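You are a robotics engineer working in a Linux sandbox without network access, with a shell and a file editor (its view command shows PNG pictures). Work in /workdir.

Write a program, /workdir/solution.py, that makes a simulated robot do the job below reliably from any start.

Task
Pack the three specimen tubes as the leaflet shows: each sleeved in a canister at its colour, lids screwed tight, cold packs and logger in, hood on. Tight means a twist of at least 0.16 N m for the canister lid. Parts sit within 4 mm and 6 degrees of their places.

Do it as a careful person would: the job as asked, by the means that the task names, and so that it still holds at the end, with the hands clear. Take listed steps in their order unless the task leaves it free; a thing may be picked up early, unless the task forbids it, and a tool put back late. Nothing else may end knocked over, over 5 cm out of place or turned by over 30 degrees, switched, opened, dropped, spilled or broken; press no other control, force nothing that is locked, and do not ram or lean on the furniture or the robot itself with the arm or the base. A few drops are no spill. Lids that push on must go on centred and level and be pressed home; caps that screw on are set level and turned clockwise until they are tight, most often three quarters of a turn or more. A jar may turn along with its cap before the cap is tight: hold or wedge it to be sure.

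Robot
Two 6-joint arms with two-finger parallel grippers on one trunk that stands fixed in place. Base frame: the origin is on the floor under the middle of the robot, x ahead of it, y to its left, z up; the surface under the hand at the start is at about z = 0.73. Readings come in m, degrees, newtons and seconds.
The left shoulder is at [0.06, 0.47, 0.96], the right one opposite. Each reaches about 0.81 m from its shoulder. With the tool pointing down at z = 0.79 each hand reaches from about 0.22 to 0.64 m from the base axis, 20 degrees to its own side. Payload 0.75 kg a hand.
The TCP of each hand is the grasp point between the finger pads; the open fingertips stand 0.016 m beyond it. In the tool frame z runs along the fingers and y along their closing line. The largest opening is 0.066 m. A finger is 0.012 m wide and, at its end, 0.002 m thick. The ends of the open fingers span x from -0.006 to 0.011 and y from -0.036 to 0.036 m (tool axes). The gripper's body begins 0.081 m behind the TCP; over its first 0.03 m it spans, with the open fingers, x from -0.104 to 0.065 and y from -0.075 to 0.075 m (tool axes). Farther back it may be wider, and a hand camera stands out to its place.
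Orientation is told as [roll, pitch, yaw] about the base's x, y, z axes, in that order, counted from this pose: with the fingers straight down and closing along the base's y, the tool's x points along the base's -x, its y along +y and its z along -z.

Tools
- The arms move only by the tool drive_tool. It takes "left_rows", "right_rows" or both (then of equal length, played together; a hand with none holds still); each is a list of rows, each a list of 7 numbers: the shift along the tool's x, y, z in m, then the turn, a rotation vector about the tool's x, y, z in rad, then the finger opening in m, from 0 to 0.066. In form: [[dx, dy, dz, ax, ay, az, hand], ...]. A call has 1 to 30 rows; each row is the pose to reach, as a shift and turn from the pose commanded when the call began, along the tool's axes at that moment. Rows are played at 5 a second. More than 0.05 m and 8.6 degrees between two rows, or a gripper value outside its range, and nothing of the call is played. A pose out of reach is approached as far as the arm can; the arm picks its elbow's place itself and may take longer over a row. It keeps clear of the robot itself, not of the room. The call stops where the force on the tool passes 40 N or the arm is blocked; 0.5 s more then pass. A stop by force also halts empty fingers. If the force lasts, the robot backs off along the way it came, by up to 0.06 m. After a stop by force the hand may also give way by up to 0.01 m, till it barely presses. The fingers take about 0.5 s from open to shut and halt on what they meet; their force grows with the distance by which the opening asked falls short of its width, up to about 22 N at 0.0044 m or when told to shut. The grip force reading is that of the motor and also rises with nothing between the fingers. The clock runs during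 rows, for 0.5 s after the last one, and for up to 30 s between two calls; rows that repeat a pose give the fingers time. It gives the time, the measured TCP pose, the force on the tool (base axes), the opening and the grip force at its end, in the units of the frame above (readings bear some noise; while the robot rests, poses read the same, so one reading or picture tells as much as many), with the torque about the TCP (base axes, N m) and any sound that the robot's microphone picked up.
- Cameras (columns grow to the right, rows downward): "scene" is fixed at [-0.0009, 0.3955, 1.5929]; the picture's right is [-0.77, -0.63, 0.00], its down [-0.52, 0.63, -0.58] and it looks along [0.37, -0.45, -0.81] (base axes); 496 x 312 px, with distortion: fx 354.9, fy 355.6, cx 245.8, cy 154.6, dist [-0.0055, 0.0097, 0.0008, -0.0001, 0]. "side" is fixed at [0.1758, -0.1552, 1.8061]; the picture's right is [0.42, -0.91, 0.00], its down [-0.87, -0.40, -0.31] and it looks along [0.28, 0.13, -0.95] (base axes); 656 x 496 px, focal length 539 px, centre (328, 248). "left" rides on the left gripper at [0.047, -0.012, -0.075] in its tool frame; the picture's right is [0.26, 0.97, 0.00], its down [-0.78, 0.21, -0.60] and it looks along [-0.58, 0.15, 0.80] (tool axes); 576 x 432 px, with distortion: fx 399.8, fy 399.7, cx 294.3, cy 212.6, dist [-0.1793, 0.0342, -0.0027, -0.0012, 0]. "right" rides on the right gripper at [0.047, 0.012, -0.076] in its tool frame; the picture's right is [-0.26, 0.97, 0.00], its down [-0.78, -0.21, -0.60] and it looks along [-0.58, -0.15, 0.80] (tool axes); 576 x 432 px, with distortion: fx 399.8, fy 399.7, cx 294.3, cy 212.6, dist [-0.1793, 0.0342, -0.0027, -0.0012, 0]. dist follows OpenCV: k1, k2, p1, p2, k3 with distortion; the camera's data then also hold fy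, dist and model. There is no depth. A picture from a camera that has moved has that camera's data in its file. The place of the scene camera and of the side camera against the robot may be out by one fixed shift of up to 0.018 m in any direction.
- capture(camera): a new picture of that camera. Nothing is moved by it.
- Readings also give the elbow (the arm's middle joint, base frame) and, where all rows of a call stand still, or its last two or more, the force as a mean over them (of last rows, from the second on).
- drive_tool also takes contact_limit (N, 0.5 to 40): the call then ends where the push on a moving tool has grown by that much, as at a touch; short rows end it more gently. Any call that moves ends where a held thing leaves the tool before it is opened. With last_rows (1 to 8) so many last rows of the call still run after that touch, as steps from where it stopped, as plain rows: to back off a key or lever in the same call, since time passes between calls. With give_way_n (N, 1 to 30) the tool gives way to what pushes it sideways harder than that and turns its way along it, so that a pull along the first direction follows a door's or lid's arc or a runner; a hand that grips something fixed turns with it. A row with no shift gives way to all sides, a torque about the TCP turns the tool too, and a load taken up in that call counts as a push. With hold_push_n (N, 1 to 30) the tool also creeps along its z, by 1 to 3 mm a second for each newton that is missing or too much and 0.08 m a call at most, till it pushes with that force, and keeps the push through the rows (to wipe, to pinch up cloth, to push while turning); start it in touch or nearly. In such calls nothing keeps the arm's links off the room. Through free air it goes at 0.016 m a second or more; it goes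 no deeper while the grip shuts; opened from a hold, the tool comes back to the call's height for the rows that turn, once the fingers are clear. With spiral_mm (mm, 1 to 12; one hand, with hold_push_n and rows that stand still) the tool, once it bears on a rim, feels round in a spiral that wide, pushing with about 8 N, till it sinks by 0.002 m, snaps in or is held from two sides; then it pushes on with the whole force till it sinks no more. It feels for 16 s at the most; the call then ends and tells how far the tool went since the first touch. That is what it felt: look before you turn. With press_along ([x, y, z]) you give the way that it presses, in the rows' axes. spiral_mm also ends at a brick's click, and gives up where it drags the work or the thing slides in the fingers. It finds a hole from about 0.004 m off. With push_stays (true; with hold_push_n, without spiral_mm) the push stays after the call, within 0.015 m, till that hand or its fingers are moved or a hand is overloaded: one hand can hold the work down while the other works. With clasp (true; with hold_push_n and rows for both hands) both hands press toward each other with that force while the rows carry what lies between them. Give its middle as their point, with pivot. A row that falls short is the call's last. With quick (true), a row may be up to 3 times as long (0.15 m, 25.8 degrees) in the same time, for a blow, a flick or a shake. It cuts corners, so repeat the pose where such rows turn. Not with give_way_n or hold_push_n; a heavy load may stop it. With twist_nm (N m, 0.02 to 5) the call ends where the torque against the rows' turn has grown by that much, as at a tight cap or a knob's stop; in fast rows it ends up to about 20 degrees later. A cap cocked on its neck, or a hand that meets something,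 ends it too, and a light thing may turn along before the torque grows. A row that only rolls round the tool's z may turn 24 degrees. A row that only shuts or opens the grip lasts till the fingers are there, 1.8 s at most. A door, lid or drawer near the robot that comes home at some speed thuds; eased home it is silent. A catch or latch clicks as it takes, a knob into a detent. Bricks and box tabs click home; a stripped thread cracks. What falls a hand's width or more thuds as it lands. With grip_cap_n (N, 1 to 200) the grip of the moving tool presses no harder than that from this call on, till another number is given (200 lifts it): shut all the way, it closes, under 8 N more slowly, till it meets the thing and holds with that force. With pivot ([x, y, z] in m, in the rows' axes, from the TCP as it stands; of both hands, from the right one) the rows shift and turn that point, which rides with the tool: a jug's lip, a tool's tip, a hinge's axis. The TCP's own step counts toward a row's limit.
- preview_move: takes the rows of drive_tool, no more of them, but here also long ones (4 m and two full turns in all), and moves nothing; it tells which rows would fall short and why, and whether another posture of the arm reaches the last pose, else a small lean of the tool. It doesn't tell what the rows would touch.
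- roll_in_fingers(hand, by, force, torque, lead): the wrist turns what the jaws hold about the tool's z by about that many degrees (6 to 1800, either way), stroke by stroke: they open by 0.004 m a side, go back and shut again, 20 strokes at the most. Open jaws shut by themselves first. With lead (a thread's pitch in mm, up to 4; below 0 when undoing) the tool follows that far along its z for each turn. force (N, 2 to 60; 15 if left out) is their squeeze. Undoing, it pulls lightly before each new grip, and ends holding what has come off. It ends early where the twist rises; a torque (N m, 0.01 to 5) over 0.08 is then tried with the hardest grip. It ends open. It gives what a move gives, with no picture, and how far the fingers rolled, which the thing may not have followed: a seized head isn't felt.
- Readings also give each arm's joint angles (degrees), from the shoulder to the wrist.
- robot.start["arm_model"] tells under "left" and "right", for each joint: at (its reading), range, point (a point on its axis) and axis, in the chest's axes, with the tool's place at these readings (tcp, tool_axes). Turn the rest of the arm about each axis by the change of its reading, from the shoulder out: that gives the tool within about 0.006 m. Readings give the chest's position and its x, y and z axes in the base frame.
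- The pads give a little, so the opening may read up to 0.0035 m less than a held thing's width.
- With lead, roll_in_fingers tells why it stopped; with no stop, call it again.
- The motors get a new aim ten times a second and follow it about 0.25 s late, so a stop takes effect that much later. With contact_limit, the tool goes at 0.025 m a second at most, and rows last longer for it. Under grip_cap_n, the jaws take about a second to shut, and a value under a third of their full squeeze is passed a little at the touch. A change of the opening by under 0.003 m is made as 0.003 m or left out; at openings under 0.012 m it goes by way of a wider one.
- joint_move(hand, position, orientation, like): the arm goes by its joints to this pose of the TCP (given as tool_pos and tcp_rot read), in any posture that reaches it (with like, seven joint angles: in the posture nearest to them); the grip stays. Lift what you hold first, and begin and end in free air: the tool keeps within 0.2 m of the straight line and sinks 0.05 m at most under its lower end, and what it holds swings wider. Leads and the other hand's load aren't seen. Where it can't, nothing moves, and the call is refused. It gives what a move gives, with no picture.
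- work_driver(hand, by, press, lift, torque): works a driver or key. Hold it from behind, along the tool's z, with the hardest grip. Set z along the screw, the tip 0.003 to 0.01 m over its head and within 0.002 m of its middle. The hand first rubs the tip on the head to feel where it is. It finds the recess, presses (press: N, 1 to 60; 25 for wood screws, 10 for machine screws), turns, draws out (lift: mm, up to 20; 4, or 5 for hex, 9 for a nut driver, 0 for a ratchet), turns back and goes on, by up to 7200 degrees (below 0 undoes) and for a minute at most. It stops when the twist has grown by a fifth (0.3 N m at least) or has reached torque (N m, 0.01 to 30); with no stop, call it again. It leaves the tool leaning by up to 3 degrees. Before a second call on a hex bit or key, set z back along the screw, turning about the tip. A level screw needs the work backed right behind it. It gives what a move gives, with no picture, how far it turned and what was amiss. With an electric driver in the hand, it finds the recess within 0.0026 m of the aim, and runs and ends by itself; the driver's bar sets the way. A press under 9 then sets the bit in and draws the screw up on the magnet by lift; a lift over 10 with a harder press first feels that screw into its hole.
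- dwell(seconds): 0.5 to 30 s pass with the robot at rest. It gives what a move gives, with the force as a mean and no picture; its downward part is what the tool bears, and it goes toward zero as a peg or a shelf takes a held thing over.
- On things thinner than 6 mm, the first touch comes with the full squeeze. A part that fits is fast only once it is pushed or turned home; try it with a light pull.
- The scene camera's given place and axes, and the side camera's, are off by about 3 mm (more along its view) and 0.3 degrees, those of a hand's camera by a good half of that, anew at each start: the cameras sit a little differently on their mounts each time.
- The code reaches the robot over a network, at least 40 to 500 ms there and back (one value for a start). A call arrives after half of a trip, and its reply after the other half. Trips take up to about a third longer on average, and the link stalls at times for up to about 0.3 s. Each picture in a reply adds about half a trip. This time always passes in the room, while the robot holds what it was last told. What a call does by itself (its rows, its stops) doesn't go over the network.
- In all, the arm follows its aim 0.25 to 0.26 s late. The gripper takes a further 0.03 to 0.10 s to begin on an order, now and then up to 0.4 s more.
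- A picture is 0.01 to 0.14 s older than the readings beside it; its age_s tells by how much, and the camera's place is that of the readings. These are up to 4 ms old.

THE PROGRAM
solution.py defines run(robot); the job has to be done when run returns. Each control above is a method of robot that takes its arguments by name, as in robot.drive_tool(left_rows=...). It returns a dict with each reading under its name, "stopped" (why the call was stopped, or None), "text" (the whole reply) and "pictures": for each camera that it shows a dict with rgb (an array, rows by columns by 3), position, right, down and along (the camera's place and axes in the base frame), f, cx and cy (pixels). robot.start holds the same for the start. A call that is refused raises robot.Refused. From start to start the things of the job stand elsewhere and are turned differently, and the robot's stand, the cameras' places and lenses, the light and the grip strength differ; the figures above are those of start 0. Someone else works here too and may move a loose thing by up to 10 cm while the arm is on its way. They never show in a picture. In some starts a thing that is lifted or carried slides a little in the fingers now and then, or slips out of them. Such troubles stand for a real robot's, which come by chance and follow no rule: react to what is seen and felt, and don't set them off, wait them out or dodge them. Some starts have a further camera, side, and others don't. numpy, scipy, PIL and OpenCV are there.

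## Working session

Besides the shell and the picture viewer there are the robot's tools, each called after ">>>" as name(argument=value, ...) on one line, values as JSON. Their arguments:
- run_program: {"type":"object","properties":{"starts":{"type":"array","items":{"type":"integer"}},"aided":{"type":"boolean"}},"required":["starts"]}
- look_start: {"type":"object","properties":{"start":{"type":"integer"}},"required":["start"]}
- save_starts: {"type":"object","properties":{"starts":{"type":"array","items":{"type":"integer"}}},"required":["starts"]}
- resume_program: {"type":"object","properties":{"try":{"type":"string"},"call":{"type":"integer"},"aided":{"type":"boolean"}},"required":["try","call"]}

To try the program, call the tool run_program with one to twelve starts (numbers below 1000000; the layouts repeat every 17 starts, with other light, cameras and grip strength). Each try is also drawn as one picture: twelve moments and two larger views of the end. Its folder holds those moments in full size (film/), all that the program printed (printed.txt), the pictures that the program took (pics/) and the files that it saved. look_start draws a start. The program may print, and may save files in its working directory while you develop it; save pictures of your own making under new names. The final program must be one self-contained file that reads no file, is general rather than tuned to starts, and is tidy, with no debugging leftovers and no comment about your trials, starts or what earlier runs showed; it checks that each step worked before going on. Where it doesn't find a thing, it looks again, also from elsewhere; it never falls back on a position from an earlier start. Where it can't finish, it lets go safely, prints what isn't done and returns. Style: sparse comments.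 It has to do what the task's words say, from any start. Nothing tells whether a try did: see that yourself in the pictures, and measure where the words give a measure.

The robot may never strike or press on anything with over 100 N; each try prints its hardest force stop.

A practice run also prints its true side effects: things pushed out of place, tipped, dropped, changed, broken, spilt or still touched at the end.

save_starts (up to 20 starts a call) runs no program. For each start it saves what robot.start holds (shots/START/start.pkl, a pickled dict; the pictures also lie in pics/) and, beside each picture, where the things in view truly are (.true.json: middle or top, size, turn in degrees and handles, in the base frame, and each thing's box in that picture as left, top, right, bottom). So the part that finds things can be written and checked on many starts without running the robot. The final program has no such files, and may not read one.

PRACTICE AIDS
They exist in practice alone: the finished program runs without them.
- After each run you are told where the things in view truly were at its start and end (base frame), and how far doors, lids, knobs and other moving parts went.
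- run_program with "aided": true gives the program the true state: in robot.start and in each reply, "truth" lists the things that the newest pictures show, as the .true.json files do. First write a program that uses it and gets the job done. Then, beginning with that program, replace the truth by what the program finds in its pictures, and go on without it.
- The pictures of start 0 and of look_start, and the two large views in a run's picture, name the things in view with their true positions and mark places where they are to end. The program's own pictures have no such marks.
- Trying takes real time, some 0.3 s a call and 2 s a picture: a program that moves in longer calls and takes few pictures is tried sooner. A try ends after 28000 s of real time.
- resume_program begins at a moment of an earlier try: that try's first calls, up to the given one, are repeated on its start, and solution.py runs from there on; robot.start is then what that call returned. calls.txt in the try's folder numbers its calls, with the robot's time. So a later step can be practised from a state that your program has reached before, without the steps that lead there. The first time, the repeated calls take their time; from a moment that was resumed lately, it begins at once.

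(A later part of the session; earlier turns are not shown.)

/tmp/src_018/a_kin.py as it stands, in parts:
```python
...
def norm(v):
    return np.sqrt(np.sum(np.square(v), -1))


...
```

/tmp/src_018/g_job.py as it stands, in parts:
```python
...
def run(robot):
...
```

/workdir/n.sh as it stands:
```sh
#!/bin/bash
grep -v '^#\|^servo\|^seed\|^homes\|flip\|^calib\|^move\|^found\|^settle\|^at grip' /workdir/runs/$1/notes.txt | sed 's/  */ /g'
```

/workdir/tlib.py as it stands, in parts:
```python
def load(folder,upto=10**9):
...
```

View /workdir/runs/018_start37/film.png

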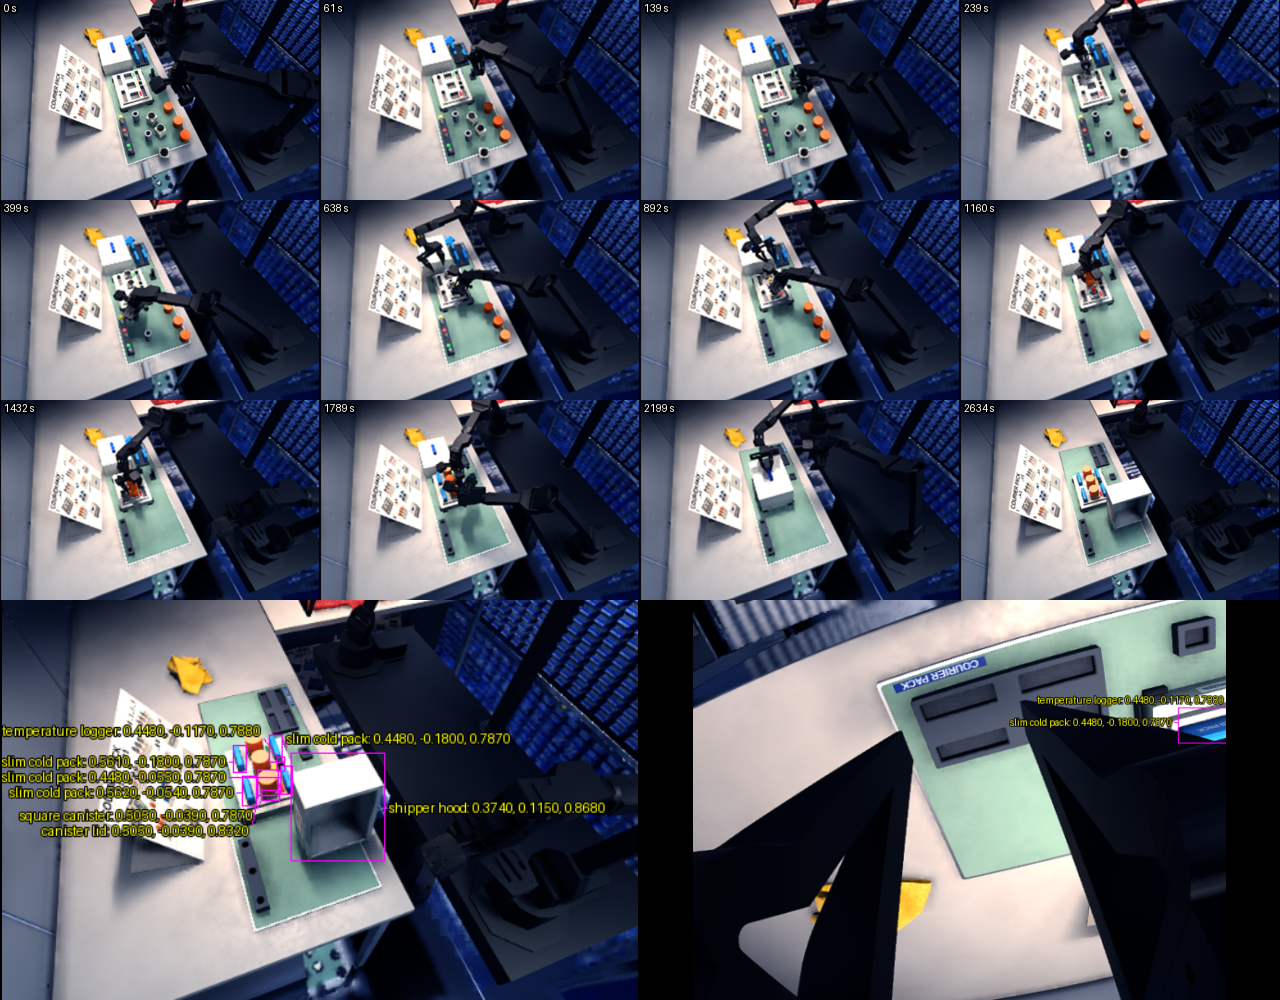

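```bash
cd /workdir && cat tr.py; grep -n "STEP hood" runs/018_start37/notes.txt; awk '/STEP hood/{p=1} p' runs/018_start37/notes.txt | head -90 | cut -c1-170
```

```text
# tr.py folder word [from to]: changes of the true poses over a run
import pickle,sys,numpy as np,dev
st,log=pickle.load(open(sys.argv[1]+'/log.pkl','rb')); o=dev.off(int(sys.argv[1].split('start')[1])%17)+[.455,-.07,.73]; last=None
a,b=map(int,sys.argv[3:5]) if len(sys.argv)>3 else (0,9999)
seen=[]
for i,l in enumerate(log):
    if isinstance(l[2],str) or not a<=i+1<=b: continue
    cur=[(tuple(np.round((t['centre']-o)*1000).astype(int).tolist()),t['yaw'],t['tilt']) for t in l[2].get('truth',[]) if sys.argv[2] in t['name']]
    new=[c for c in cur if not any(np.abs(np.subtract(c[0],s[0])).max()<2 and abs(c[2]-s[2])<3 for s in seen)]
    if new: print(i+1,l[0][:7],new); seen+=new
1417:STEP hood on
STEP hood on
plan hood 0.5  goal
move right 25 [  0.69  26.48 -10.08  11.47  71.67 -96.24]
#643 drive_tool 
servo right [-0.02 -0.14  0.04 -0.07  0.11  0.06] [-1. -1.  1.  1. -1. -1.] [-0.5 -0.4  0.9 -0.1  0.  -0. ]
#644 capture right
pick hood right 0.44 141 [-3.4  1.8  0.4  0.3  0.9  0.3] (36.7 -292.9 71.4 | yaw 90.4 tilt 0.6) tilt 12
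#645 drive_tool 
servo right [-0.11  0.12 -0.06  0.1  -0.03 -0.25] [ 1.  1.  1.  1. -1. -1.] [ 0.4 -0.6 -0.6  0.1 -0.   0.1]
at grip [ 0.4 -0.6 -0.6  0.1 -0.   0.1] [ 1.1 -0.5  0.7]
#646 drive_tool 
grasp hood 19.5
#647 drive_tool 
#648 capture right
measure hood 1 0.22 114 [-0.2  3.1  1.   2.8 -0.2  0. ] (36.5 -289.1 92.8 | yaw 90.2 tilt 3.3)
plan hood 0.1 held goal
move left 22 [-11.31 -29.33  23.81   0.    95.52 -11.31]
#649 drive_tool 
servo left [ 0.5   0.12  0.16 -0.05 -0.04  0.35] [ 1. -1.  1.  1.  1. -1.] [ 0.2  1.6 -1.3 -0.   0.3  0.1]
move right 24 [ 35.75  40.08 -48.15   8.64  89.17 -56.75]
#650 drive_tool 
servo right [ 0.05 -0.08  0.08 -0.05  0.09  0.07] [ 1.  1. -1. -1.  1.  1.] [-0.7 -0.1  0.3 -0.1  0.1 -0. ]
move left 29 [-72.63  29.06 -16.02  20.79  52.7  -68.43]
#651 drive_tool 
#652 drive_tool 
servo left [-0.06  0.45 -0.51 -0.42 -0.05 -0.01] [-1.  1. -1.  1. -1. -1.] [-1.  -2.6 -1.4 -0.2  0.4  0. ]
put hood right 2 (0.0 0.0 107.0 | yaw 90.0 tilt 0.0) rise 0 tilt 12
#653 capture right
#654 capture left
measure hood 2 0.26 265 [ 1.4 -0.  -0.7 -0.5 -1.  -0.8] (0.4 0.2 212.1 | yaw 89.1 tilt 1.1)
#655 drive_tool 
servo right [-0.33  0.06  0.13 -0.05 -0.28  0.12] [-1.  1.  1.  1. -1. -1.] [ 2.5 -2.5 -1.2  0.  -0.1 -0.5]
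settle right [-2.6  2.5  1.2]
#656 drive_tool 
servo right [-0.33 -0.15  0.06  0.12 -0.16  0.03] [ 1. -1. -1.  1.  1. -1.] [ 2.2 -2.   1.3  0.2 -0.1 -0.4]
settle right [-2.5  1.5 -1.3]
#657 drive_tool 
servo right [-0.2  -0.07  0.1  -0.15 -0.24  0.22] [ 1.  1. -1. -1.  1. -1.] [ 1.9 -1.7  0.2 -0.  -0.2 -0.4]
settle right [-2.4  1.7 -0.2]
#658 drive_tool 
  down to 2 miss [-3.96  4.08 -7.27] [-6.9 -5.6 -2.7] None
#659 drive_tool 
#660 capture right
#661 capture left
measure hood 2 0.28 267 [ 0.2 -4.7 -0.1 -4.1 -0.1  0. ] (-0.1 -3.2 216.6 | yaw 90.0 tilt 3.8)
#662 drive_tool 
servo right [-0.04 -0.12 -0.14 -0.13 -0.04 -0.13] [-1. -1.  1.  1. -1. -1.] [ 0.9 -0.4  1.9  0.1 -0.4  0.1]
#663 capture right
#664 capture left
measure hood 2 0.25 268 [-0.  -0.5  0.1  0.   0.   0.1] (0.6 -0.3 213.4 | yaw 90.1 tilt 0.4)
#665 drive_tool 
servo right [-0.17 -0.29  0.01  0.03 -0.18  0.05] [ 0.  1.  1.  1. -1. -1.] [ 1.7 -0.8  2.9  0.3 -0.4 -0.3]
settle right [-2.5  0.3 -2.9]
#666 drive_tool 
servo right [-0.18 -0.28 -0.    0.03 -0.16  0.04] [ 1.  1. -0. -1.  1. -1.] [ 1.7 -0.9  2.9  0.3 -0.3 -0.3]
settle right [-2.5  0.4 -2.9]
#667 drive_tool 
servo right [-0.2  -0.27  0.22 -0.01 -0.31 -0.04] [ 1.  1.  0. -1.  1. -1.] [ 1.6 -1.4  1.6  0.2 -0.3 -0.2]
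settle right [-2.3  1.  -1.6]
#668 drive_tool 
  down to 2 miss [-4.82  4.01 -9.1 ] [-0.9 -3.   8.8] None
#669 drive_tool 
servo right [-0.61  0.11 -0.08 -0.05 -0.02 -0.02] [ 1.  1. -1. -1.  1.  1.] [ 4.1 -4.7 -0.7 -0.1 -0.  -0.6]
settle right [-4.1  4.8  0.7]
#670 drive_tool 
servo right [-0.55 -0.05  0.02 -0.14  0.02  0.08] [ 1. -1.  1.  1.  0.  1.] [ 3.5 -4.7  0.3 -0.1 -0.1 -0.6]
settle right [-3.7  4.9 -0.3]
#671 drive_tool 
servo right [-0.52 -0.04  0.   -0.17  0.02  0.1 ] [ 1.  1. -1.  1. -1. -1.] [ 3.4 -4.5  0.2 -0.1 -0.1 -0.6]
settle right [-3.6  4.8 -0.2]
#672 drive_tool 
  down to 2 miss [-4.66  6.68 -8.03] [-0.8 -4.9  6.9] None
#673 drive_tool 
servo right [-0.41 -0.32  0.35 -0.5   0.02  0.18] [ 1. -1. -1. -1.  1.  1.] [ 2.3 -5.2  0.7 -0.4 -0.2 -0.5]
settle right [-2.6  6.1 -0.7]
#674 drive_tool 
servo right [-0.42 -0.04 -0.14 -0.39  0.32  0.14] [ 1.  1. -1.  1. -0. -1.] [ 2.8 -4.5  0.7 -0.4 -0.1 -0.4]
settle right [-2.9  5.3 -0.7]
#675 drive_tool 
servo right [-0.49 -0.   -0.06 -0.25  0.05 -0.08] [ 1.  1.  1.  1. -1. -1.] [ 3.5 -4.4  0.1 -0.2 -0.2 -0.4]
settle right [-3.8  4.8 -0.1]
#676 drive_tool 
  down to 2 miss [-7.06  6.47 -6.97] [-0.3 -3.3  3.7] None
#677 drive_tool 
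servo right [-0.33  0.05  0.13 -0.29 -0.29  0.23] [ 1. -1. -1.  1.  1.  1.] [ 2.9 -3.1 -1.3 -0.2 -0.2 -0.6]
settle right [-3.2  3.6  1.3]
#678 drive_tool 
servo right [-0.29 -0.03 -0.07 -0.33  0.07  0.24] [ 1. -1. -1.  1.  1. -1.] [ 2.4 -3.   0.4 -0.3 -0.1 -0.4]
settle right [-2.6  3.6 -0.4]
#679 drive_tool 
```

```bash
cd /workdir && for s in 34 35 36 38 39 40 42 43 46 48 49; do echo == $s; ./n.sh 018_start$s | awk '/STEP hood/{p=1} p' | grep -v '^plan\|^STEP\|^grasp'; done
```

```text
== 34
pick hood right 0.77 139 [-0.5 -0.9 -0.1 0.6 1. 0.5] (40.9 -295.8 70.8 | yaw 90.6 tilt 0.7) tilt 12
measure hood 1 0.42 134 [-0.5 0.4 1.9 -0.4 -0.6 -0. ] (41.6 -296.1 91.8 | yaw 90.4 tilt 0.0)
put hood right 2 (0.0 0.0 107.0 | yaw 90.0 tilt 0.0) rise 0 tilt 12
measure hood 2 0.6 329 [ 0.8 0.4 1.1 -0.5 -1.7 -0.1] (3.2 0.2 212.0 | yaw 89.9 tilt 1.8)
 down to 2 miss [-1.02 -0.65 -0.6 ] [-3.3 -3.1 -2.7] None
 down to 0 miss [-1.88 -1.15 -2.91] [ 0.6 0.1 -1.2] None
left hood 0.68 400 [ 1.7 0.8 -0.7 0.2 -0.4 0.2]
== 35
pick hood right 0.75 137 [-1.1 -1.1 0.1 0.5 0.9 0.4] (40.0 -295.9 70.9 | yaw 90.4 tilt 0.7) tilt 12
measure hood 1 0.4 124 [-1.1 0.4 1.6 -0.6 0. -0.1] (38.9 -295.4 92.4 | yaw 90.3 tilt 0.4)
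put hood right 2 (0.0 0.0 107.0 | yaw 90.0 tilt 0.0) rise 0 tilt 12
measure hood 2 0.55 291 [ 0.7 1.4 1.1 -0.7 -1.5 -0.6] (2.1 1.7 214.8 | yaw 89.5 tilt 1.5)
 down to 2 miss [-1.51 -0.7 -0.92] [5.6 4. 0.5] None
 down to 0 miss [-0.21 -1.45 -1.01] [ 3.9 2.4 -1.8] None
left hood 0.68 388 [ 0.7 0.5 -0.7 0.1 -0.5 0.5]
== 36
pick hood right 0.61 168 [ 1.1 -0.9 0.2 0.3 1. 0.8] (40.7 -296.0 71.2 | yaw 90.7 tilt 0.6) tilt 15
measure hood 1 0.29 133 [-1.2 -0.5 1.2 -0.6 -0.4 0.1] (40.4 -295.8 93.6 | yaw 90.8 tilt 0.2)
put hood right 2 (0.0 0.0 107.0 | yaw 90.0 tilt 0.0) rise 0 tilt 15
measure hood 2 0.44 279 [ 0.1 0.8 0.3 -0.5 -0.8 -0.3] (-0.1 1.8 212.8 | yaw 89.8 tilt 1.1)
 down to 2 miss [ 0.11 -0.84 0.22] [ 0.7 0.4 -2.5] None
 down to 0 miss [-0.91 -0.41 -0.39] [-3.1 -1.6 -3.3] None
left hood 0.61 396 [ 1.2 0.1 -0.4 0.1 -0.4 0.2]
== 38
pick hood right 0.62 167 [ 0.5 2.3 0.6 -0.3 0.6 0.3] (40.5 -292.6 71.4 | yaw 90.2 tilt 0.4) tilt 30
measure hood 1 0.31 111 [ 0.5 -0.9 0.9 0. -0.4 1. ] (40.3 -293.2 90.7 | yaw 91.2 tilt 0.3)
put hood right 2 (0.0 0.0 107.0 | yaw 90.0 tilt 0.0) rise 0 tilt 30
measure hood 2 0.47 354 [ 0.5 -2.6 0.3 0.5 -0.8 0.4] (1.3 -2.2 211.9 | yaw 90.4 tilt 1.2)
 down to 2 miss [-0.78 -0.51 0.19] [ 6.1 5.1 -1. ] None
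 down to 0 miss [-0.7 -0.16 -0.4 ] [ 3.2 2.3 -1.1] None
left hood 0.71 418 [ 0.4 -0.6 -0.8 0.4 -0.4 0. ]
== 39
pick hood right 0.81 138 [ 0.6 0.5 0.7 0.3 0.4 -0. ] (69.8 -306.2 71.5 | yaw 90.8 tilt 0.3) tilt 36
measure hood 1 0.36 87 [ 0.2 0.6 1.4 -0.2 0. 0. ] (72.8 -306.7 94.7 | yaw 91.1 tilt 0.2)
put hood right 2 (0.0 0.0 107.0 | yaw 90.0 tilt 0.0) rise 0 tilt 36
measure hood 2 0.5 339 [ 0.8 -0. 0.5 -0.5 -0.8 0. ] (0.5 0.1 214.0 | yaw 90.1 tilt 1.0)
 down to 2 miss [-1.21 -0.03 -2.85] [-5.9 -3. -2.4] None
 down to 0 miss [-0.91 -0.26 -0.67] [-1.4 -1.3 -3.4] None
left hood 0.7 415 [ 0.5 -0.5 -0.9 0.5 -0.6 0.4]
== 40
pick hood right 0.6 167 [ 0.5 -1.1 0.3 0.5 1.2 0.6] (40.2 -295.9 71.2 | yaw 90.6 tilt 0.9) tilt 15
measure hood 1 0.24 135 [-0.3 0.2 0.2 -0.4 -0.7 0.1] (40.6 -295.1 91.4 | yaw 90.8 tilt 0.2)
put hood right 2 (0.0 0.0 107.0 | yaw 90.0 tilt 0.0) rise 0 tilt 15
measure hood 2 0.52 291 [ 0.5 0.8 0.6 -0.7 -1.4 -0.2] (-0.3 1.1 211.4 | yaw 89.8 tilt 1.6)
 down to 2 miss [-1.53 -0.19 1.03] [ 4.8 3.7 -1.3] None
 down to 0 miss [-0.92 -0.69 -1.5 ] [ 3.4 1.7 -1.6] None
left hood 0.6 391 [-0.1 0.8 -0.9 0.3 -0.3 0.1]
== 42
pick hood right 0.73 149 [ 0.9 -0.8 0.8 0.2 0.1 -0.2] (41.0 -295.2 71.7 | yaw 89.8 tilt 0.3) tilt 51
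measure hood 1 0.41 129 [-1.2 -1.8 1.7 0.3 -0. -0.9] (39.6 -298.4 91.8 | yaw 88.9 tilt 0.6)
put hood right 2 (0.0 0.0 107.0 | yaw 90.0 tilt 0.0) rise 0 tilt 51
measure hood 2 0.51 386 [-1. 1.1 0.9 0.4 -0.8 1.6] (1.2 -0.4 213.4 | yaw 91.8 tilt 1.3)
 down to 2 miss [-0.41 -3.01 -3.8 ] [ 0.3 0. -1.5] None
 down to 0 miss [-1.09 -2.87 -3.3 ] [ 1.7 0.9 -0.6] None
left hood 0.7 425 [ 1.8 0.5 -0.1 0.3 -0.8 0. ]
== 43
pick hood right 0.61 179 [ 0.2 1.1 0.5 -0.2 0.7 0.1] (40.1 -293.2 71.4 | yaw 89.9 tilt 0.4) tilt 24
measure hood 1 0.37 131 [ 1.7 -3.3 3.7 -1.2 -2.8 0.4] (40.8 -298.6 95.9 | yaw 90.2 tilt 3.1)
put hood right 2 (0.0 0.0 107.0 | yaw 90.0 tilt 0.0) rise 0 tilt 24
measure hood 2 0.39 335 [ 2.1 -0.6 0.6 0.3 -1.9 0.6] (2.4 -1.0 211.8 | yaw 90.5 tilt 1.6)
measure hood 2 0.38 323 [-0.1 -0.1 0.2 0. -0.1 0. ] (0.4 -0.1 211.3 | yaw 89.8 tilt 0.1)
 down to 2 miss [-3.03 -0.52 -1.64] [ 3.9 1.8 -2. ] None
 down to 0 miss [-2.56 -0.86 -2.76] [ 5.4 3.9 -1.6] None
left hood 0.66 402 [ 0.3 -0.5 -0.8 0.5 -0.4 0.5]
== 46
pick hood right 0.69 159 [ 1. 0.9 1.2 0.3 0. -0.3] (41.1 -293.8 72.0 | yaw 89.7 tilt 0.4) tilt 48
measure hood 1 0.47 148 [-0.3 -0.1 2.7 -0.8 -0.1 0.1] (42.7 -294.3 94.1 | yaw 89.7 tilt 0.5)
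put hood right 2 (0.0 0.0 107.0 | yaw 90.0 tilt 0.0) rise 0 tilt 49
measure hood 2 0.49 404 [-0.6 -0.5 -1.2 0.8 -0.8 1.1] (1.5 -1.7 209.9 | yaw 90.7 tilt 1.1)
 down to 2 miss [-0.26 -2.27 -0.95] [ 0. 0.4 -0.9] None
 down to 0 miss [ 0.21 -1.71 -3.07] [-4.5 -3.1 -1.3] None
left hood 0.69 409 [ 0.1 0.6 0.1 0.4 -0.7 0.1]
== 48
pick hood right 0.73 162 [ 0.2 -0.1 0.9 0.3 -0. -0. ] (40.4 -295.1 71.7 | yaw 89.9 tilt 0.3) tilt 39
measure hood 1 0.28 93 [-0.3 -0.6 1.5 -0.4 -0. -0.3] (39.6 -296.7 93.0 | yaw 89.8 tilt 0.2)
put hood right 2 (0.0 0.0 107.0 | yaw 90.0 tilt 0.0) rise 0 tilt 39
measure hood 2 0.45 348 [-0.1 -0.5 1.5 -0.3 -1.3 0.8] (-0.8 0.2 216.7 | yaw 90.8 tilt 1.5)
 down to 2 miss [-0.77 -0.15 -0.95] [-3.4 -2.4 -3.4] None
 down to 0 miss [-1.31 -0.26 -3.37] [-4.1 -3.1 -2.4] None
left hood 0.71 454 [ 1.2 0.2 -0.3 0.3 -0.6 -0.1]
== 49
pick hood right 0.76 151 [ 0.8 -0.1 1.2 -0. -0. -0. ] (41.1 -294.6 72.0 | yaw 90.0 tilt 0.3) tilt 57
measure hood 1 0.5 159 [-0.7 1.3 1.2 0.7 0.3 -0.3] (42.0 -293.2 91.3 | yaw 89.6 tilt 0.8)
put hood right 2 (0.0 0.0 107.0 | yaw 90.0 tilt 0.0) rise 0 tilt 56
measure hood 2 0.5 230 [-0.3 1.3 -0.1 -0.3 -0.4 1.9] (1.1 2.8 212.0 | yaw 92.0 tilt 1.2)
 down to 2 miss [-0.67 -4.46 -9.27] [4. 1. 2.7] None
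measure hood 2 0.52 232 [0.1 0.7 0. 0. 0.1 0.4] (0.4 0.6 211.2 | yaw 90.3 tilt 0.1)
 down to 2 miss [-0.81 -5.15 -9.65] [-0.3 0.7 1.4] None
 down to 2 miss [-0.01 -4.83 -9.37] [0.7 0.3 2.1] None
 down to 2 miss [-1.55 -3.1 -8.14] [ 0.3 0.2 -0.3] None
 down to 2 miss [-0.89 -3.43 -2.99] [-1.6 1.3 -1.9] None
 down to 0 miss [ 0.08 -2.5 -4.07] [ 3.7 2.7 -0.4] None
left hood 0.65 356 [-0.1 0.4 -0.4 0.4 -0.9 0.5]
```

```bash
cd /workdir && export OMP_NUM_THREADS=1 && python - <<'E'
import pickle,sys,numpy as np,dev
st,log=pickle.load(open('runs/018_start37/log.pkl','rb')); o=dev.off(37%17)+[.455,-.07,.73]
for i,l in enumerate(log):
    if isinstance(l[2],str) or not 640<=i+1<=700: continue
    for t in l[2].get('truth',[]):
        if 'hood' in t['name']: print(i+1,l[0],np.round((t['centre']-o)*1000,1),t['yaw'],t['tilt'], [k for k in t if k not in('centre','yaw','tilt','name')] if i==643 else '')
print([ (t['name'],np.round((t['centre']-o)*1000,1),t['yaw'],t['tilt']) for t in log[653][2]['truth']])
E
./n.sh 018_start37 | grep -n "SETBACK" | head -3; grep -n "N\b" runs/018_start37/notes.txt | grep -i "force" | head; cat pv.py
```

```text
640 drive_tool [  36. -272.   71.] -90.0 0 
641 capture [  36. -272.   71.] -90.0 0 
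642 capture [  36. -272.   71.] -90.0 0 
643 drive_tool [  36. -272.   71.] -90.0 0 
644 capture [  36. -272.   71.] -90.0 0 ['size', 'foot_top_z']
645 drive_tool [  36. -272.   71.] -90.0 0 
646 drive_tool [  36. -272.   71.] -90.0 0 
647 drive_tool [  37. -272.   91.] -90.0 0 
648 capture [  37. -272.   91.] -90.0 0 
649 drive_tool [  37. -272.   92.] -90.0 0 
650 drive_tool [ -2.  20. 211.] -90.0 1 
651 drive_tool [ -1.  20. 212.] -90.0 1 
652 drive_tool [ -1.  20. 212.] -90.0 1 
653 capture [ -1.  20. 212.] -90.0 1 
654 capture [ -1.  20. 212.] -90.0 1 
655 drive_tool [  0.  14. 125.] -90.0 6 
656 drive_tool [  0.  15. 128.] -90.0 5 
657 drive_tool [ -1.  15. 127.] -90.0 6 
658 drive_tool [  1.  13. 116.] -90.0 4 
659 drive_tool [ -2.  18. 216.] -90.0 4 
660 capture [ -2.  18. 216.] -90.0 4 
661 capture [ -2.  18. 216.] -90.0 4 
662 drive_tool [ -2.  22. 214.] -90.0 0 
663 capture [ -2.  22. 214.] -90.0 0 
664 capture [ -2.  22. 214.] -90.0 0 
665 drive_tool [  0.  14. 128.] -90.0 10 
666 drive_tool [  0.  14. 128.] -90.0 10 
667 drive_tool [ -1.  14. 127.] -90.0 9 
668 drive_tool [  2.  14. 117.] -90.0 5 
669 drive_tool [  3.  15. 126.] -90.0 5 
670 drive_tool [  2.  16. 127.] -90.0 5 
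671 drive_tool [  2.  16. 127.] -90.0 5 
672 drive_tool [  3.  14. 116.] -90.0 4 
673 drive_tool [ -2.  15. 127.] -90.0 4 
674 drive_tool [ -1.  16. 127.] -90.0 5 
675 drive_tool [  0.  16. 126.] -90.0 5 
676 drive_tool [  2.  14. 115.] -90.0 4 
677 drive_tool [ -1.  15. 126.] -90.0 4 
678 drive_tool [ -2.  15. 127.] -90.0 4 
679 drive_tool [ -1.  15. 126.] -90.0 4 
680 drive_tool [  1.  14. 115.] -90.0 4 
681 drive_tool [ -1.  15. 126.] -90.0 4 
682 drive_tool [ -1.  15. 126.] -90.0 4 
683 drive_tool [  0.  16. 128.] -90.0 4 
684 drive_tool [  2.  14. 115.] -90.0 4 
685 drive_tool [ -4.  21. 211.] -89.0 4 
686 capture [ -4.  21. 210.] -89.0 4 
687 capture [ -4.  21. 210.] -89.0 4 
688 drive_tool [ -2.  22. 212.] -90.0 1 
689 capture [ -2.  22. 212.] -90.0 1 
690 capture [ -3.  22. 212.] -90.0 1 
691 drive_tool [  0.  14. 128.] -90.0 9 
692 drive_tool [  0.  14. 127.] -90.0 9 
693 drive_tool [  0.  15. 127.] -91.0 9 
694 drive_tool [  2.  15. 117.] -90.0 5 
695 drive_tool [  0.  16. 127.] -90.0 5 
696 drive_tool [ -1.  16. 128.] -90.0 5 
697 drive_tool [  0.  17. 127.] -90.0 6 
698 drive_tool [  2.  14. 115.] -90.0 4 
699 drive_tool [  2.  14. 115.] -90.0 4 
700 drive_tool [ -6.  22. 218.] -89.0 4 
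[('square canister', array([ 0., 78., 57.]), 1.0, 0), ('absorbent sleeve', array([ 0., 79., 66.]), 108.0, 0), ('red capped specimen tube', array([ 0., 80., 78.]), -116.0, 0), ('square canister', array([-1.,  0., 57.]), 90.0, 0), ('absorbent sleeve', array([ 0.,  1., 66.]), -56.0, 0), ('yellow capped specimen tube', array([ 1.,  1., 78.]), -91.0, 0), ('square canister', array([  0., -78.,  57.]), 0.0, 0), ('absorbent sleeve', array([ -1., -77.,  66.]), -150.0, 0), ('green capped specimen tube', array([ -1., -77.,  78.]), -164.0, 0), ('slim cold pack', array([57., 63., 57.]), -92.0, 0), ('slim cold pack', array([-58., -62.,  57.]), -90.0, 0), ('slim cold pack', array([-56.,  63.,  57.]), 90.0, 0), ('slim cold pack', array([ 57., -62.,  57.]), -90.0, 0), ('temperature logger', array([-57.,   1.,  58.]), -90.0, 0), ('shipper hood', array([ -1.,  20., 212.]), -90.0, 1), ('canister lid', array([  0.,  78., 102.]), -105.0, 0)]
246:SETBACK stopped in row 9 (right hand): the force on the tool passed its limit at 52 N (the readings are from after the stop); the commanded pose is now the measured one
249:SETBACK stopped in row 10 (right hand): the force on the tool passed its limit at 44 N (the readings are from after the stop); the commanded pose is now the measured one
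314:SETBACK the hood does not go in
1226:#555 drive_tool stopped in row 9 (right hand): the force on the tool passed its limit at 52 N (the readings are from after the stop); the commanded pose is now the measured one
1227:SETBACK stopped in row 9 (right hand): the force on the tool passed its limit at 52 N (the readings are from after the stop); the commanded pose is now the measured one
1236:#560 drive_tool stopped in row 10 (right hand): the force on the tool passed its limit at 44 N (the readings are from after the stop); the commanded pose is now the measured one
1237:SETBACK stopped in row 10 (right hand): the force on the tool passed its limit at 44 N (the readings are from after the stop); the commanded pose is now the measured one
# pv.py folder call...: pictures of capture calls, tiled
import sys,glob,pickle,cv2,numpy as np
f='runs/'+sys.argv[1]; st,log=pickle.load(open(f+'/log.pkl','rb'))
files=sorted(glob.glob(f+'/pics/*.png'),key=lambda x:int(x.split('/')[-1].split('_')[0])); files=[x for x in files if not x.split('/')[-1].startswith('000_')]
F=dict(zip([i+1 for i,l in enumerate(log) if l[0]=='capture'],files)); ims=[]
for k in map(int,sys.argv[2:]):
    im=cv2.imread(F[k]); im=(255*(im/255.)**.7).astype(np.uint8); cv2.putText(im,str(k),(5,25),0,.8,(0,255,255),2); ims.append(im)
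c=2 if len(ims) in(2,4) else 3 if len(ims)>1 else 1
while len(ims)%c: ims.append(0*ims[0])
im=np.vstack([np.hstack(ims[i:i+c]) for i in range(0,len(ims),c)])
if c==3: im=cv2.resize(im,None,fx=.8,fy=.8,interpolation=cv2.INTER_AREA)
cv2.imwrite('o.png',im)
```

```bash
cd /workdir && export OMP_NUM_THREADS=1 && python tr.py runs/018_start37 hood 0 645; sed -n 1195,1262p runs/018_start37/notes.txt | cut -c1-190; python pv.py 018_start37 644 648 653 654
```

```text
1 joint_m [((40, -295, 71), -90.0, 0)]
518 drive_t [((20, -272, 71), -90.0, 0)]
555 drive_t [((23, -272, 71), -90.0, 0)]
560 drive_t [((27, -272, 71), -89.0, 0)]
565 drive_t [((30, -271, 71), -89.0, 0)]
586 drive_t [((36, -272, 71), -90.0, 0)]
#540 drive_tool 
servo right [ 0.02 -0.09 -0.33  0.08  0.38 -0.19] [-1.  1. -1. -1.  1.  1.] [ 0.1  0.3  2.5 -0.  -0.  -0. ]
put cold pack left 2 (57.0 63.0 57.0 | yaw 90.0 tilt 0.0) rise 0 tilt 56
#541 capture left
#542 capture right
measure cold pack 2 0.72 134 [ 0.3  0.6 -1.6  1.7  0.3  1.6] (56.4 64.8 105.3 | yaw 91.7 tilt 1.9)
#543 drive_tool 
servo left [ 0.06 -0.02  0.38  0.01 -0.18 -0.11] [ 1.  1. -1. -1.  1.  1.] [ 0.1  1.1 -2.3  0.2  0.3  0.3]
settle left [ 0.  -1.3  2.4]
#544 drive_tool 
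servo left [ 0.05 -0.01 -0.28 -0.11  0.35 -0.02] [-1.  1. -1. -0.  1.  1.] [-0.1 -0.2  2.2 -0.2  0.  -0.2]
settle left [ 0.3  0.4 -2.4]
#545 drive_tool 
servo left [ 0.05  0.    0.17  0.   -0.02 -0.12] [-1.  0.  1.  1. -1.  1.] [ 0.   0.7 -1.2  0.1  0.2  0.1]
settle left [ 0.2 -0.8  1.2]
#546 drive_tool 
  down to 22 miss [-1.43 -1.5   0.89] [-5.9  2.6 -0.6] None
#547 drive_tool 
  down to 0 miss [-1.48 -0.87  0.15] [10.7 -7.2 -1. ] None
#548 drive_tool 
#549 drive_tool 
#550 capture left
#551 capture right
left cold pack 0.73 77 [ 0.2 -0.2 -0.   0.3  0.  -1.5]
plan cold pack 3.6  goal
move right 38 [ 6.12  8.46 28.79 -1.04 50.93 92.85]
#552 drive_tool 
#553 drive_tool 
servo right [ 0.07 -0.06  0.03 -0.    0.11 -0.05] [ 0.  1.  1.  0. -1. -0.] [-0.5  0.3  0.3 -0.   0.1  0.1]
#554 capture right
pick cold pack right 0.68 79 [ 0.5 -0.1  0.1  0.2 -0.1  0.1] (-96.6 -343.3 45.0 | yaw -89.9 tilt 0.2) tilt 0
#555 drive_tool stopped in row 9 (right hand): the force on the tool passed its limit at 52 N (the readings are from after the stop); the commanded pose is now the measured one
SETBACK stopped in row 9 (right hand): the force on the tool passed its limit at 52 N (the readings are from after the stop); the commanded pose is now the measured one
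#556 drive_tool 
plan cold pack 3.7  goal
#557 joint_move 
move right 5 [ 14.68  10.02  26.82 -17.05  55.72 110.47]
#558 drive_tool 
servo right [-0.13  0.06  0.18  0.04 -0.1  -0.07] [ 1.  1. -1. -1.  1.  1.] [-0.9 -0.9 -1.1  0.   0.2 -0.1]
#559 capture right
pick cold pack right 0.66 80 [ 0.2 -0.3 -0.  -0.1 -0.3 -0.1] (-96.4 -343.6 45.0 | yaw -89.9 tilt 0.4) tilt 14
#560 drive_tool stopped in row 10 (right hand): the force on the tool passed its limit at 44 N (the readings are from after the stop); the commanded pose is now the measured one
SETBACK stopped in row 10 (right hand): the force on the tool passed its limit at 44 N (the readings are from after the stop); the commanded pose is now the measured one
#561 drive_tool 
plan cold pack 3.8  goal
#562 joint_move 
move right 5 [ 3.81  7.4  28.81 -0.98 51.63 90.47]
#563 drive_tool 
servo right [ 0.1   0.05  0.06 -0.24 -0.1   0.04] [-1. -1.  1.  1. -1. -1.] [-0.1 -0.1 -0.5 -0.2 -0.   0.2]
#564 capture right
pick cold pack right 0.69 79 [-0.2  0.4 -0.2  0.2 -0.   0.1] (-96.6 -343.2 44.8 | yaw -89.9 tilt 0.4) tilt 0
#565 drive_tool 
servo right [-0.02 -0.79  0.13  0.19  0.4  -0.42] [ 0.  1.  1.  1. -1. -1.] [-0.3  0.3  4.3  0.1 -0.3  0.3]
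at grip [-0.3  0.3  4.3  0.1 -0.3  0.3] [-4.8 -0.4  6.1]
#566 drive_tool 
grasp cold pack 17.2
#567 drive_tool 
#568 capture right
measure cold pack 1 0.63 86 [-0.6  0.6  0.6 -0.3 -0.5  0.1] (-98.3 -343.4 72.1 | yaw -89.9 tilt 0.4)
plan cold pack 1.9 held goal
move right 58 [ 47.2   46.24 -36.22  -1.63  78.3  -45.74]
#569 drive_tool 
#570 drive_tool 
servo right [-0.   -0.13  0.21 -0.04 -0.17  0.25] [-0.  1.  1. -0. -1.  1.] [-0.  -0.2  0.2  0.  -0.1 -0.2]
move left 57 [-44.7   21.48  19.49 -78.9   28.64  29.89]
#571 drive_tool 
#572 drive_tool 
servo left [-0.06  0.46  0.38 -1.32  0.08  1.39] [-1.  1. -1. -1. -1.  1.] [-1.9  0.2 -4.7 -0.   0.3 -0.1]
```

View /workdir/o.png

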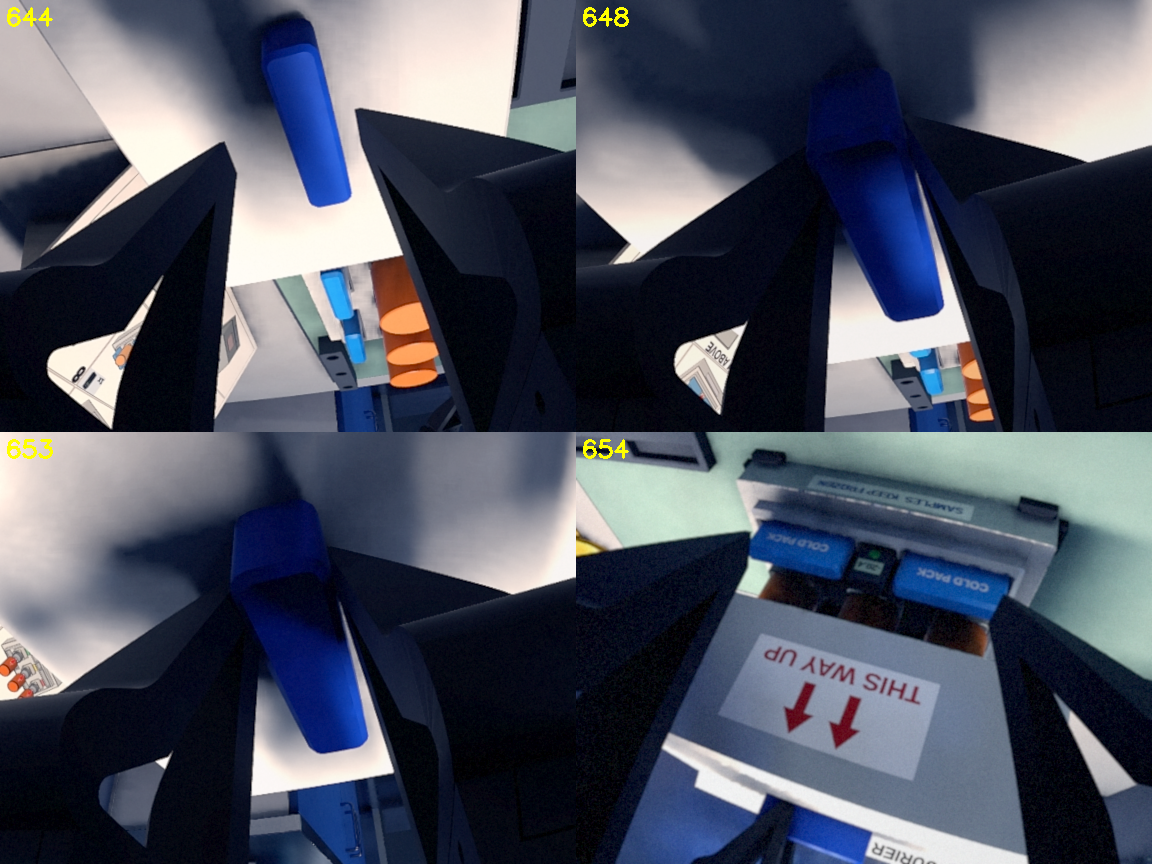

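```bash
cd /workdir && export OMP_NUM_THREADS=1 && grep -n "#518 " -B8 -A8 runs/018_start37/notes.txt | cut -c1-170; for s in 35 38 43; do echo == $s; ./n.sh 018_start$s | grep -B6 -A8 SETBACK | cut -c1-200; done; grep -c "^gone" runs/018_*/notes.txt runs/013_*/notes.txt
```

```text
1145-#514 drive_tool 
1146-#515 drive_tool 
1147-#516 capture right
1148-lid (0.8 78.1 101.8 | yaw 120.0 tilt 1.5)
1149-STEP cold packs in
1150-plan cold pack 10.9  meet
1151-#517 joint_move 
1152-move right 40 [-28.49  12.7   36.62  19.22  31.98 -71.25]
1153:#518 drive_tool 
1154-#519 drive_tool 
1155-servo right [ 0.18 -0.12 -0.15 -0.29  0.07  0.17] [ 0.  1.  1.  1. -1. -1.] [ 1.   0.1  1.2 -0.2 -0.1  0.3]
1156-#520 capture right
1157-pick cold pack right 0.72 145 [ 1.2 -0.9  0.8  0.  -0.2  0.3] (-95.4 -480.3 9.8 | yaw 23.6 tilt 90.0) tilt 14
1158-#521 preview_move 
1159-#522 preview_move 
1160-straddle [5.0, 5.0]
1161-#523 drive_tool 
== 35
stroke right tilt 0 731 49.1 [ 5.2 -4.5 -1.8] [-0.02 -0.04 -0.05] stopped in row 5 (right hand): the torque grew by the amount
lid (1.0 0.1 100.2 | yaw -180.0 tilt 1.5)
stroke right tilt 0 3 50.2 [-0.1 -0.2 -0.5] [ 0.08 -0.15 -0.15] stopped in row 3 (right hand): the torque grew by the amount
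lid (0.5 0.4 100.2 | yaw -179.9 tilt 1.0)
search ['lid'] [-0.28 -0.02 0.15 0.52]
orient lid (-164.0 285.3 33.0 | yaw 0.3 tilt 0.1) [0. 0.] [ 0. -3.62]
SETBACK no lid is to be seen
plan lid 0.8 goal
pick lid right 0.76 131 [ 0.6 1.7 -0.6 0.7 -0.2 -0.1] (-163.4 287.0 32.4 | yaw 0.2 tilt 0.9) tilt 35
grasp lid 50.9
measure lid 1 0.61 207 [-0.9 -0.1 1.6 -1.1 0.8 0.1] (-163.7 286.5 52.8 | yaw 0.1 tilt 0.7)
orient lid (-163.7 286.5 52.8 | yaw 0.1 tilt 0.7) [ 0. -3.5] [ 0. -3.5]
plan lid 0.5 held goal
put lid right 2 (-0.9 78.3 106.8 | yaw 0.0 tilt 0.0) rise 0 tilt 37
 inside (-1.2 79.9 55.7 | yaw -0.2 tilt 0.8)
--
shove [ 8.69 -0.25 -0. ] right 0.066 (-266.4 -391.2 25.1 | yaw 150.0 tilt 160.0) [17.7 -0.5 0. 0. 0. 0. ]
lose cold pack (-234.7 -417.4 8.9 | yaw 88.4 tilt 90.1)
below cold pack []
plan cold pack 11.8 meet
pick cold pack right 0.7 190 [ 0.8 1. 0.7 -0.5 0. 0.4] (-233.6 -416.8 9.6 | yaw 89.3 tilt 90.1) tilt 7
straddle [2.7, 0.0]
SETBACK right hand out of reach, approached as far as the arm can: row 18 (row 18: the arm would meet the robot's body; short by 0.005 m and 0.0 degrees)
shove [ 7.56 -0.09 -0. ] right 0.066 (-265.3 -391.5 25.8 | yaw 150.0 tilt 160.0) [17.6 -0.2 0. 0. 0. 0. ]
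lose cold pack (-233.6 -416.8 9.6 | yaw 89.3 tilt 90.1)
below cold pack []
plan cold pack 12.3 meet
pick cold pack right 0.55 180 [ 0.1 -0.8 0.5 -0.2 0.2 0.1] (-234.2 -418.6 9.5 | yaw 89.2 tilt 90.3) tilt 0
straddle [0.0, 2.7]
SETBACK right hand out of reach, approached as far as the arm can: row 19 (row 19: the arm would meet the robot's body; short by 0.004 m and 0.0 degrees)
shove [ 8.2 -0.12 -0. ] right 0.066 (-266.0 -393.1 25.7 | yaw 150.0 tilt 160.0) [18.2 -0.3 0. 0. 0. 0. ]
lose cold pack (-234.2 -418.6 9.5 | yaw 89.2 tilt 90.3)
below cold pack []
plan cold pack 12.6 meet
pick cold pack right 0.71 153 [ 0.8 0.3 0.4 0.2 -0. 0.2] (-233.1 -417.8 9.3 | yaw 89.9 tilt 90.1) tilt 7
straddle [2.7, 0.0]
SETBACK right hand out of reach, approached as far as the arm can: row 18 (row 18: the arm would meet the robot's body; short by 0.006 m and 0.0 degrees)
shove [ 7.11 -0.01 -0. ] right 0.066 (-264.8 -393.0 25.5 | yaw 150.0 tilt 160.0) [17.1 -0. 0. 0. 0. 0. ]
lose cold pack (-233.1 -417.8 9.3 | yaw 89.9 tilt 90.1)
below cold pack []
plan cold pack 12.9 meet
pick cold pack right 0.7 194 [ 0.9 0.9 0.4 -0.5 -0.1 0.4] (-232.9 -417.3 9.3 | yaw 90.3 tilt 90.0) tilt 7
straddle [2.8, 0.0]
grasp cold pack 65.3
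measure cold pack 1 0.61 194 [ 0.7 -2. 0.3 0.7 -0.2 -0.2] (-230.0 -418.9 29.5 | yaw 90.5 tilt 89.5)
== 38
orient lid (-148.2 173.1 33.0 | yaw 0.2 tilt 0.1) [0. 0.] [ 0. -0.27]
search ['hood'] [-0.28 -0.56 0.15 0.02]
STEP canisters in the pockets
plan canister 2.8 goal
pick canister right 0.12 206 [-1.8 -2.3 -0.2 0.3 -0.2 0.7] (-37.2 175.5 40.8 | yaw 68.3 tilt 0.4) tilt 42
lose canister (-35.4 177.8 41.0 | yaw 67.6 tilt 0.1)
SETBACK the canister is no longer where it was
below canister [np.float64(0.03)]
plan canister 3.2 spot
pick canister left 0.67 250 [-0.2 -0.4 0.2 -0.3 -0.2 0.3] (-40.0 243.9 41.1 | yaw 78.0 tilt 0.4) tilt 0
grasp canister 44.9
measure canister 1 0.55 445 [ 0.5 -0.5 -0.7 -0. 0.1 0. ] (-40.1 243.3 60.3 | yaw 78.0 tilt 0.4)
plan canister 3.1 held spot
put canister left 1 (-160.0 70.0 41.0 | yaw 90.0 tilt 0.0) rise 0 tilt 0
measure canister 1 0.46 446 [ 0.2 0.6 0.1 -0.3 0. 0.4] (-159.7 71.2 57.3 | yaw 90.4 tilt 0.4)
== 43
measure canister 1 0.32 491 [ 0.5 -0.5 -0.5 -0.6 -0.2 -0. ] (-157.7 54.4 56.7 | yaw -89.8 tilt 0.9)
 down to 0 miss [-0.7 0.53 -1.34] [ 0.4 -2.1 -1.7] None
left canister 0.43 271 [ 1. -1. -0.9 -0.7 0. 0.3]
plan canister 0.8 goal
pick canister right 0.09 188 [-8.9 -3.9 -0.2 0.2 -0.5 -1.3] (-167.9 50.1 40.0 | yaw -91.0 tilt 0.7) tilt 6
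lose canister (-159.0 54.0 40.1 | yaw -89.7 tilt 0.7)
SETBACK the canister is no longer where it was
below canister [np.float64(0.03), np.float64(0.04)]
plan canister 1.3 goal
pick canister right 0.51 238 [ 0.4 0. -0.7 0.1 0.2 -0.8] (-165.0 5.3 40.0 | yaw 83.8 tilt 0.4) tilt 21
grasp canister 45.1
measure canister 1 0.2 384 [1.3 1.4 0.3 0. 0.1 0.5] (-165.1 5.4 60.5 | yaw 84.4 tilt 0.3)
plan canister 0.7 held goal
put canister right 2 (0.0 0.0 61.0 | yaw 0.0 tilt 0.0) rise 4 tilt 21
measure canister 2 0.31 436 [ 2. -2.1 0.1 -1.2 -2.3 0.6] (2.0 -1.9 107.8 | yaw 0.5 tilt 2.7)
runs/018_start34/notes.txt:0
runs/018_start35/notes.txt:0
runs/018_start36/notes.txt:0
runs/018_start37/notes.txt:0
runs/018_start38/notes.txt:0
runs/018_start39/notes.txt:0
runs/018_start40/notes.txt:0
runs/018_start42/notes.txt:0
runs/018_start43/notes.txt:0
runs/018_start46/notes.txt:0
runs/018_start48/notes.txt:0
runs/018_start49/notes.txt:0
runs/013_start19/notes.txt:0
runs/013_start20/notes.txt:0
runs/013_start21/notes.txt:0
runs/013_start23/notes.txt:0
runs/013_start25/notes.txt:0
runs/013_start28/notes.txt:0
runs/013_start29/notes.txt:0
runs/013_start31/notes.txt:0
runs/013_start32/notes.txt:0
runs/013_start33/notes.txt:0
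```

```bash
cd /workdir && export OMP_NUM_THREADS=1 && cat > mv.py <<'E'
# mv.py run...: things that shifted on the level in one call far from both hands
import pickle,sys,numpy as np,dev,glob
for f in sorted(sum([glob.glob('runs/%s_start*'%r) for r in sys.argv[1:]],[])):
    st,log=pickle.load(open(f+'/log.pkl','rb')); o=dev.off(int(f.split('start')[1])%17)+[.455,-.07,.73]; prev=None
    for i,l in enumerate(log):
        if isinstance(l[2],str) or 'truth' not in l[2] or 'left_tool_pos' not in l[2]: continue
        cur=[(t['name'],(np.array(t['centre'])-o)*1000,t['yaw']) for t in l[2]['truth']]; hands=[(np.array(l[2][h+'_tool_pos'])-o)*1000 for h in('left','right')]
        if prev:
            new=[c for c in cur if not any(c[0]==p[0] and np.linalg.norm(c[1]-p[1])<6 for p in prev)]
            old=[p for p in prev if not any(c[0]==p[0] and np.linalg.norm(c[1]-p[1])<6 for c in cur)]
            for c in new:
                for p in old:
                    if c[0]==p[0] and abs(c[1][2]-p[1][2])<1.5 and np.linalg.norm(c[1]-p[1])<120 and c[1][2]<75 and min(np.linalg.norm(p[1]-h) for h in ph)>70:
                        print(f[5:],i+1,c[0],p[1].round(),'->',c[1].round(),'d',round(np.linalg.norm(c[1]-p[1])),'dyaw',c[2]-p[2],'hand end',[round(np.linalg.norm(p[1]-h)) for h in hands],'begin',[round(np.linalg.norm(p[1]-h)) for h in ph])
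        prev,ph=cur,hands
E
python mv.py 013 018 012 011
```

```text
011_start14 57 slim cold pack [-189. -482.    9.] -> [-151. -541.    9.] d 70 dyaw 0.0 hand end [994, 23] begin [994, 82]
013_start23 40 square canister [-50. 210.  41.] -> [-124.  242.   41.] d 81 dyaw -5.0 hand end [84, 635] begin [499, 635]
013_start33 46 square canister [-50. 210.  41.] -> [-126.  203.   41.] d 76 dyaw 9.0 hand end [79, 734] begin [462, 734]
018_start37 518 shipper hood [  40. -295.   71.] -> [  20. -272.   71.] d 30 dyaw 0.0 hand end [934, 222] begin [934, 386]
018_start37 586 shipper hood [  30. -271.   71.] -> [  36. -272.   71.] d 6 dyaw -1.0 hand end [477, 144] begin [477, 159]
018_start38 75 square canister [-35. 178.  41.] -> [-40. 244.  41.] d 66 dyaw 9.0 hand end [493, 82] begin [493, 594]
018_start43 81 square canister [-159.   54.   41.] -> [-166.    6.   41.] d 49 dyaw 355.0 hand end [550, 83] begin [550, 524]
```

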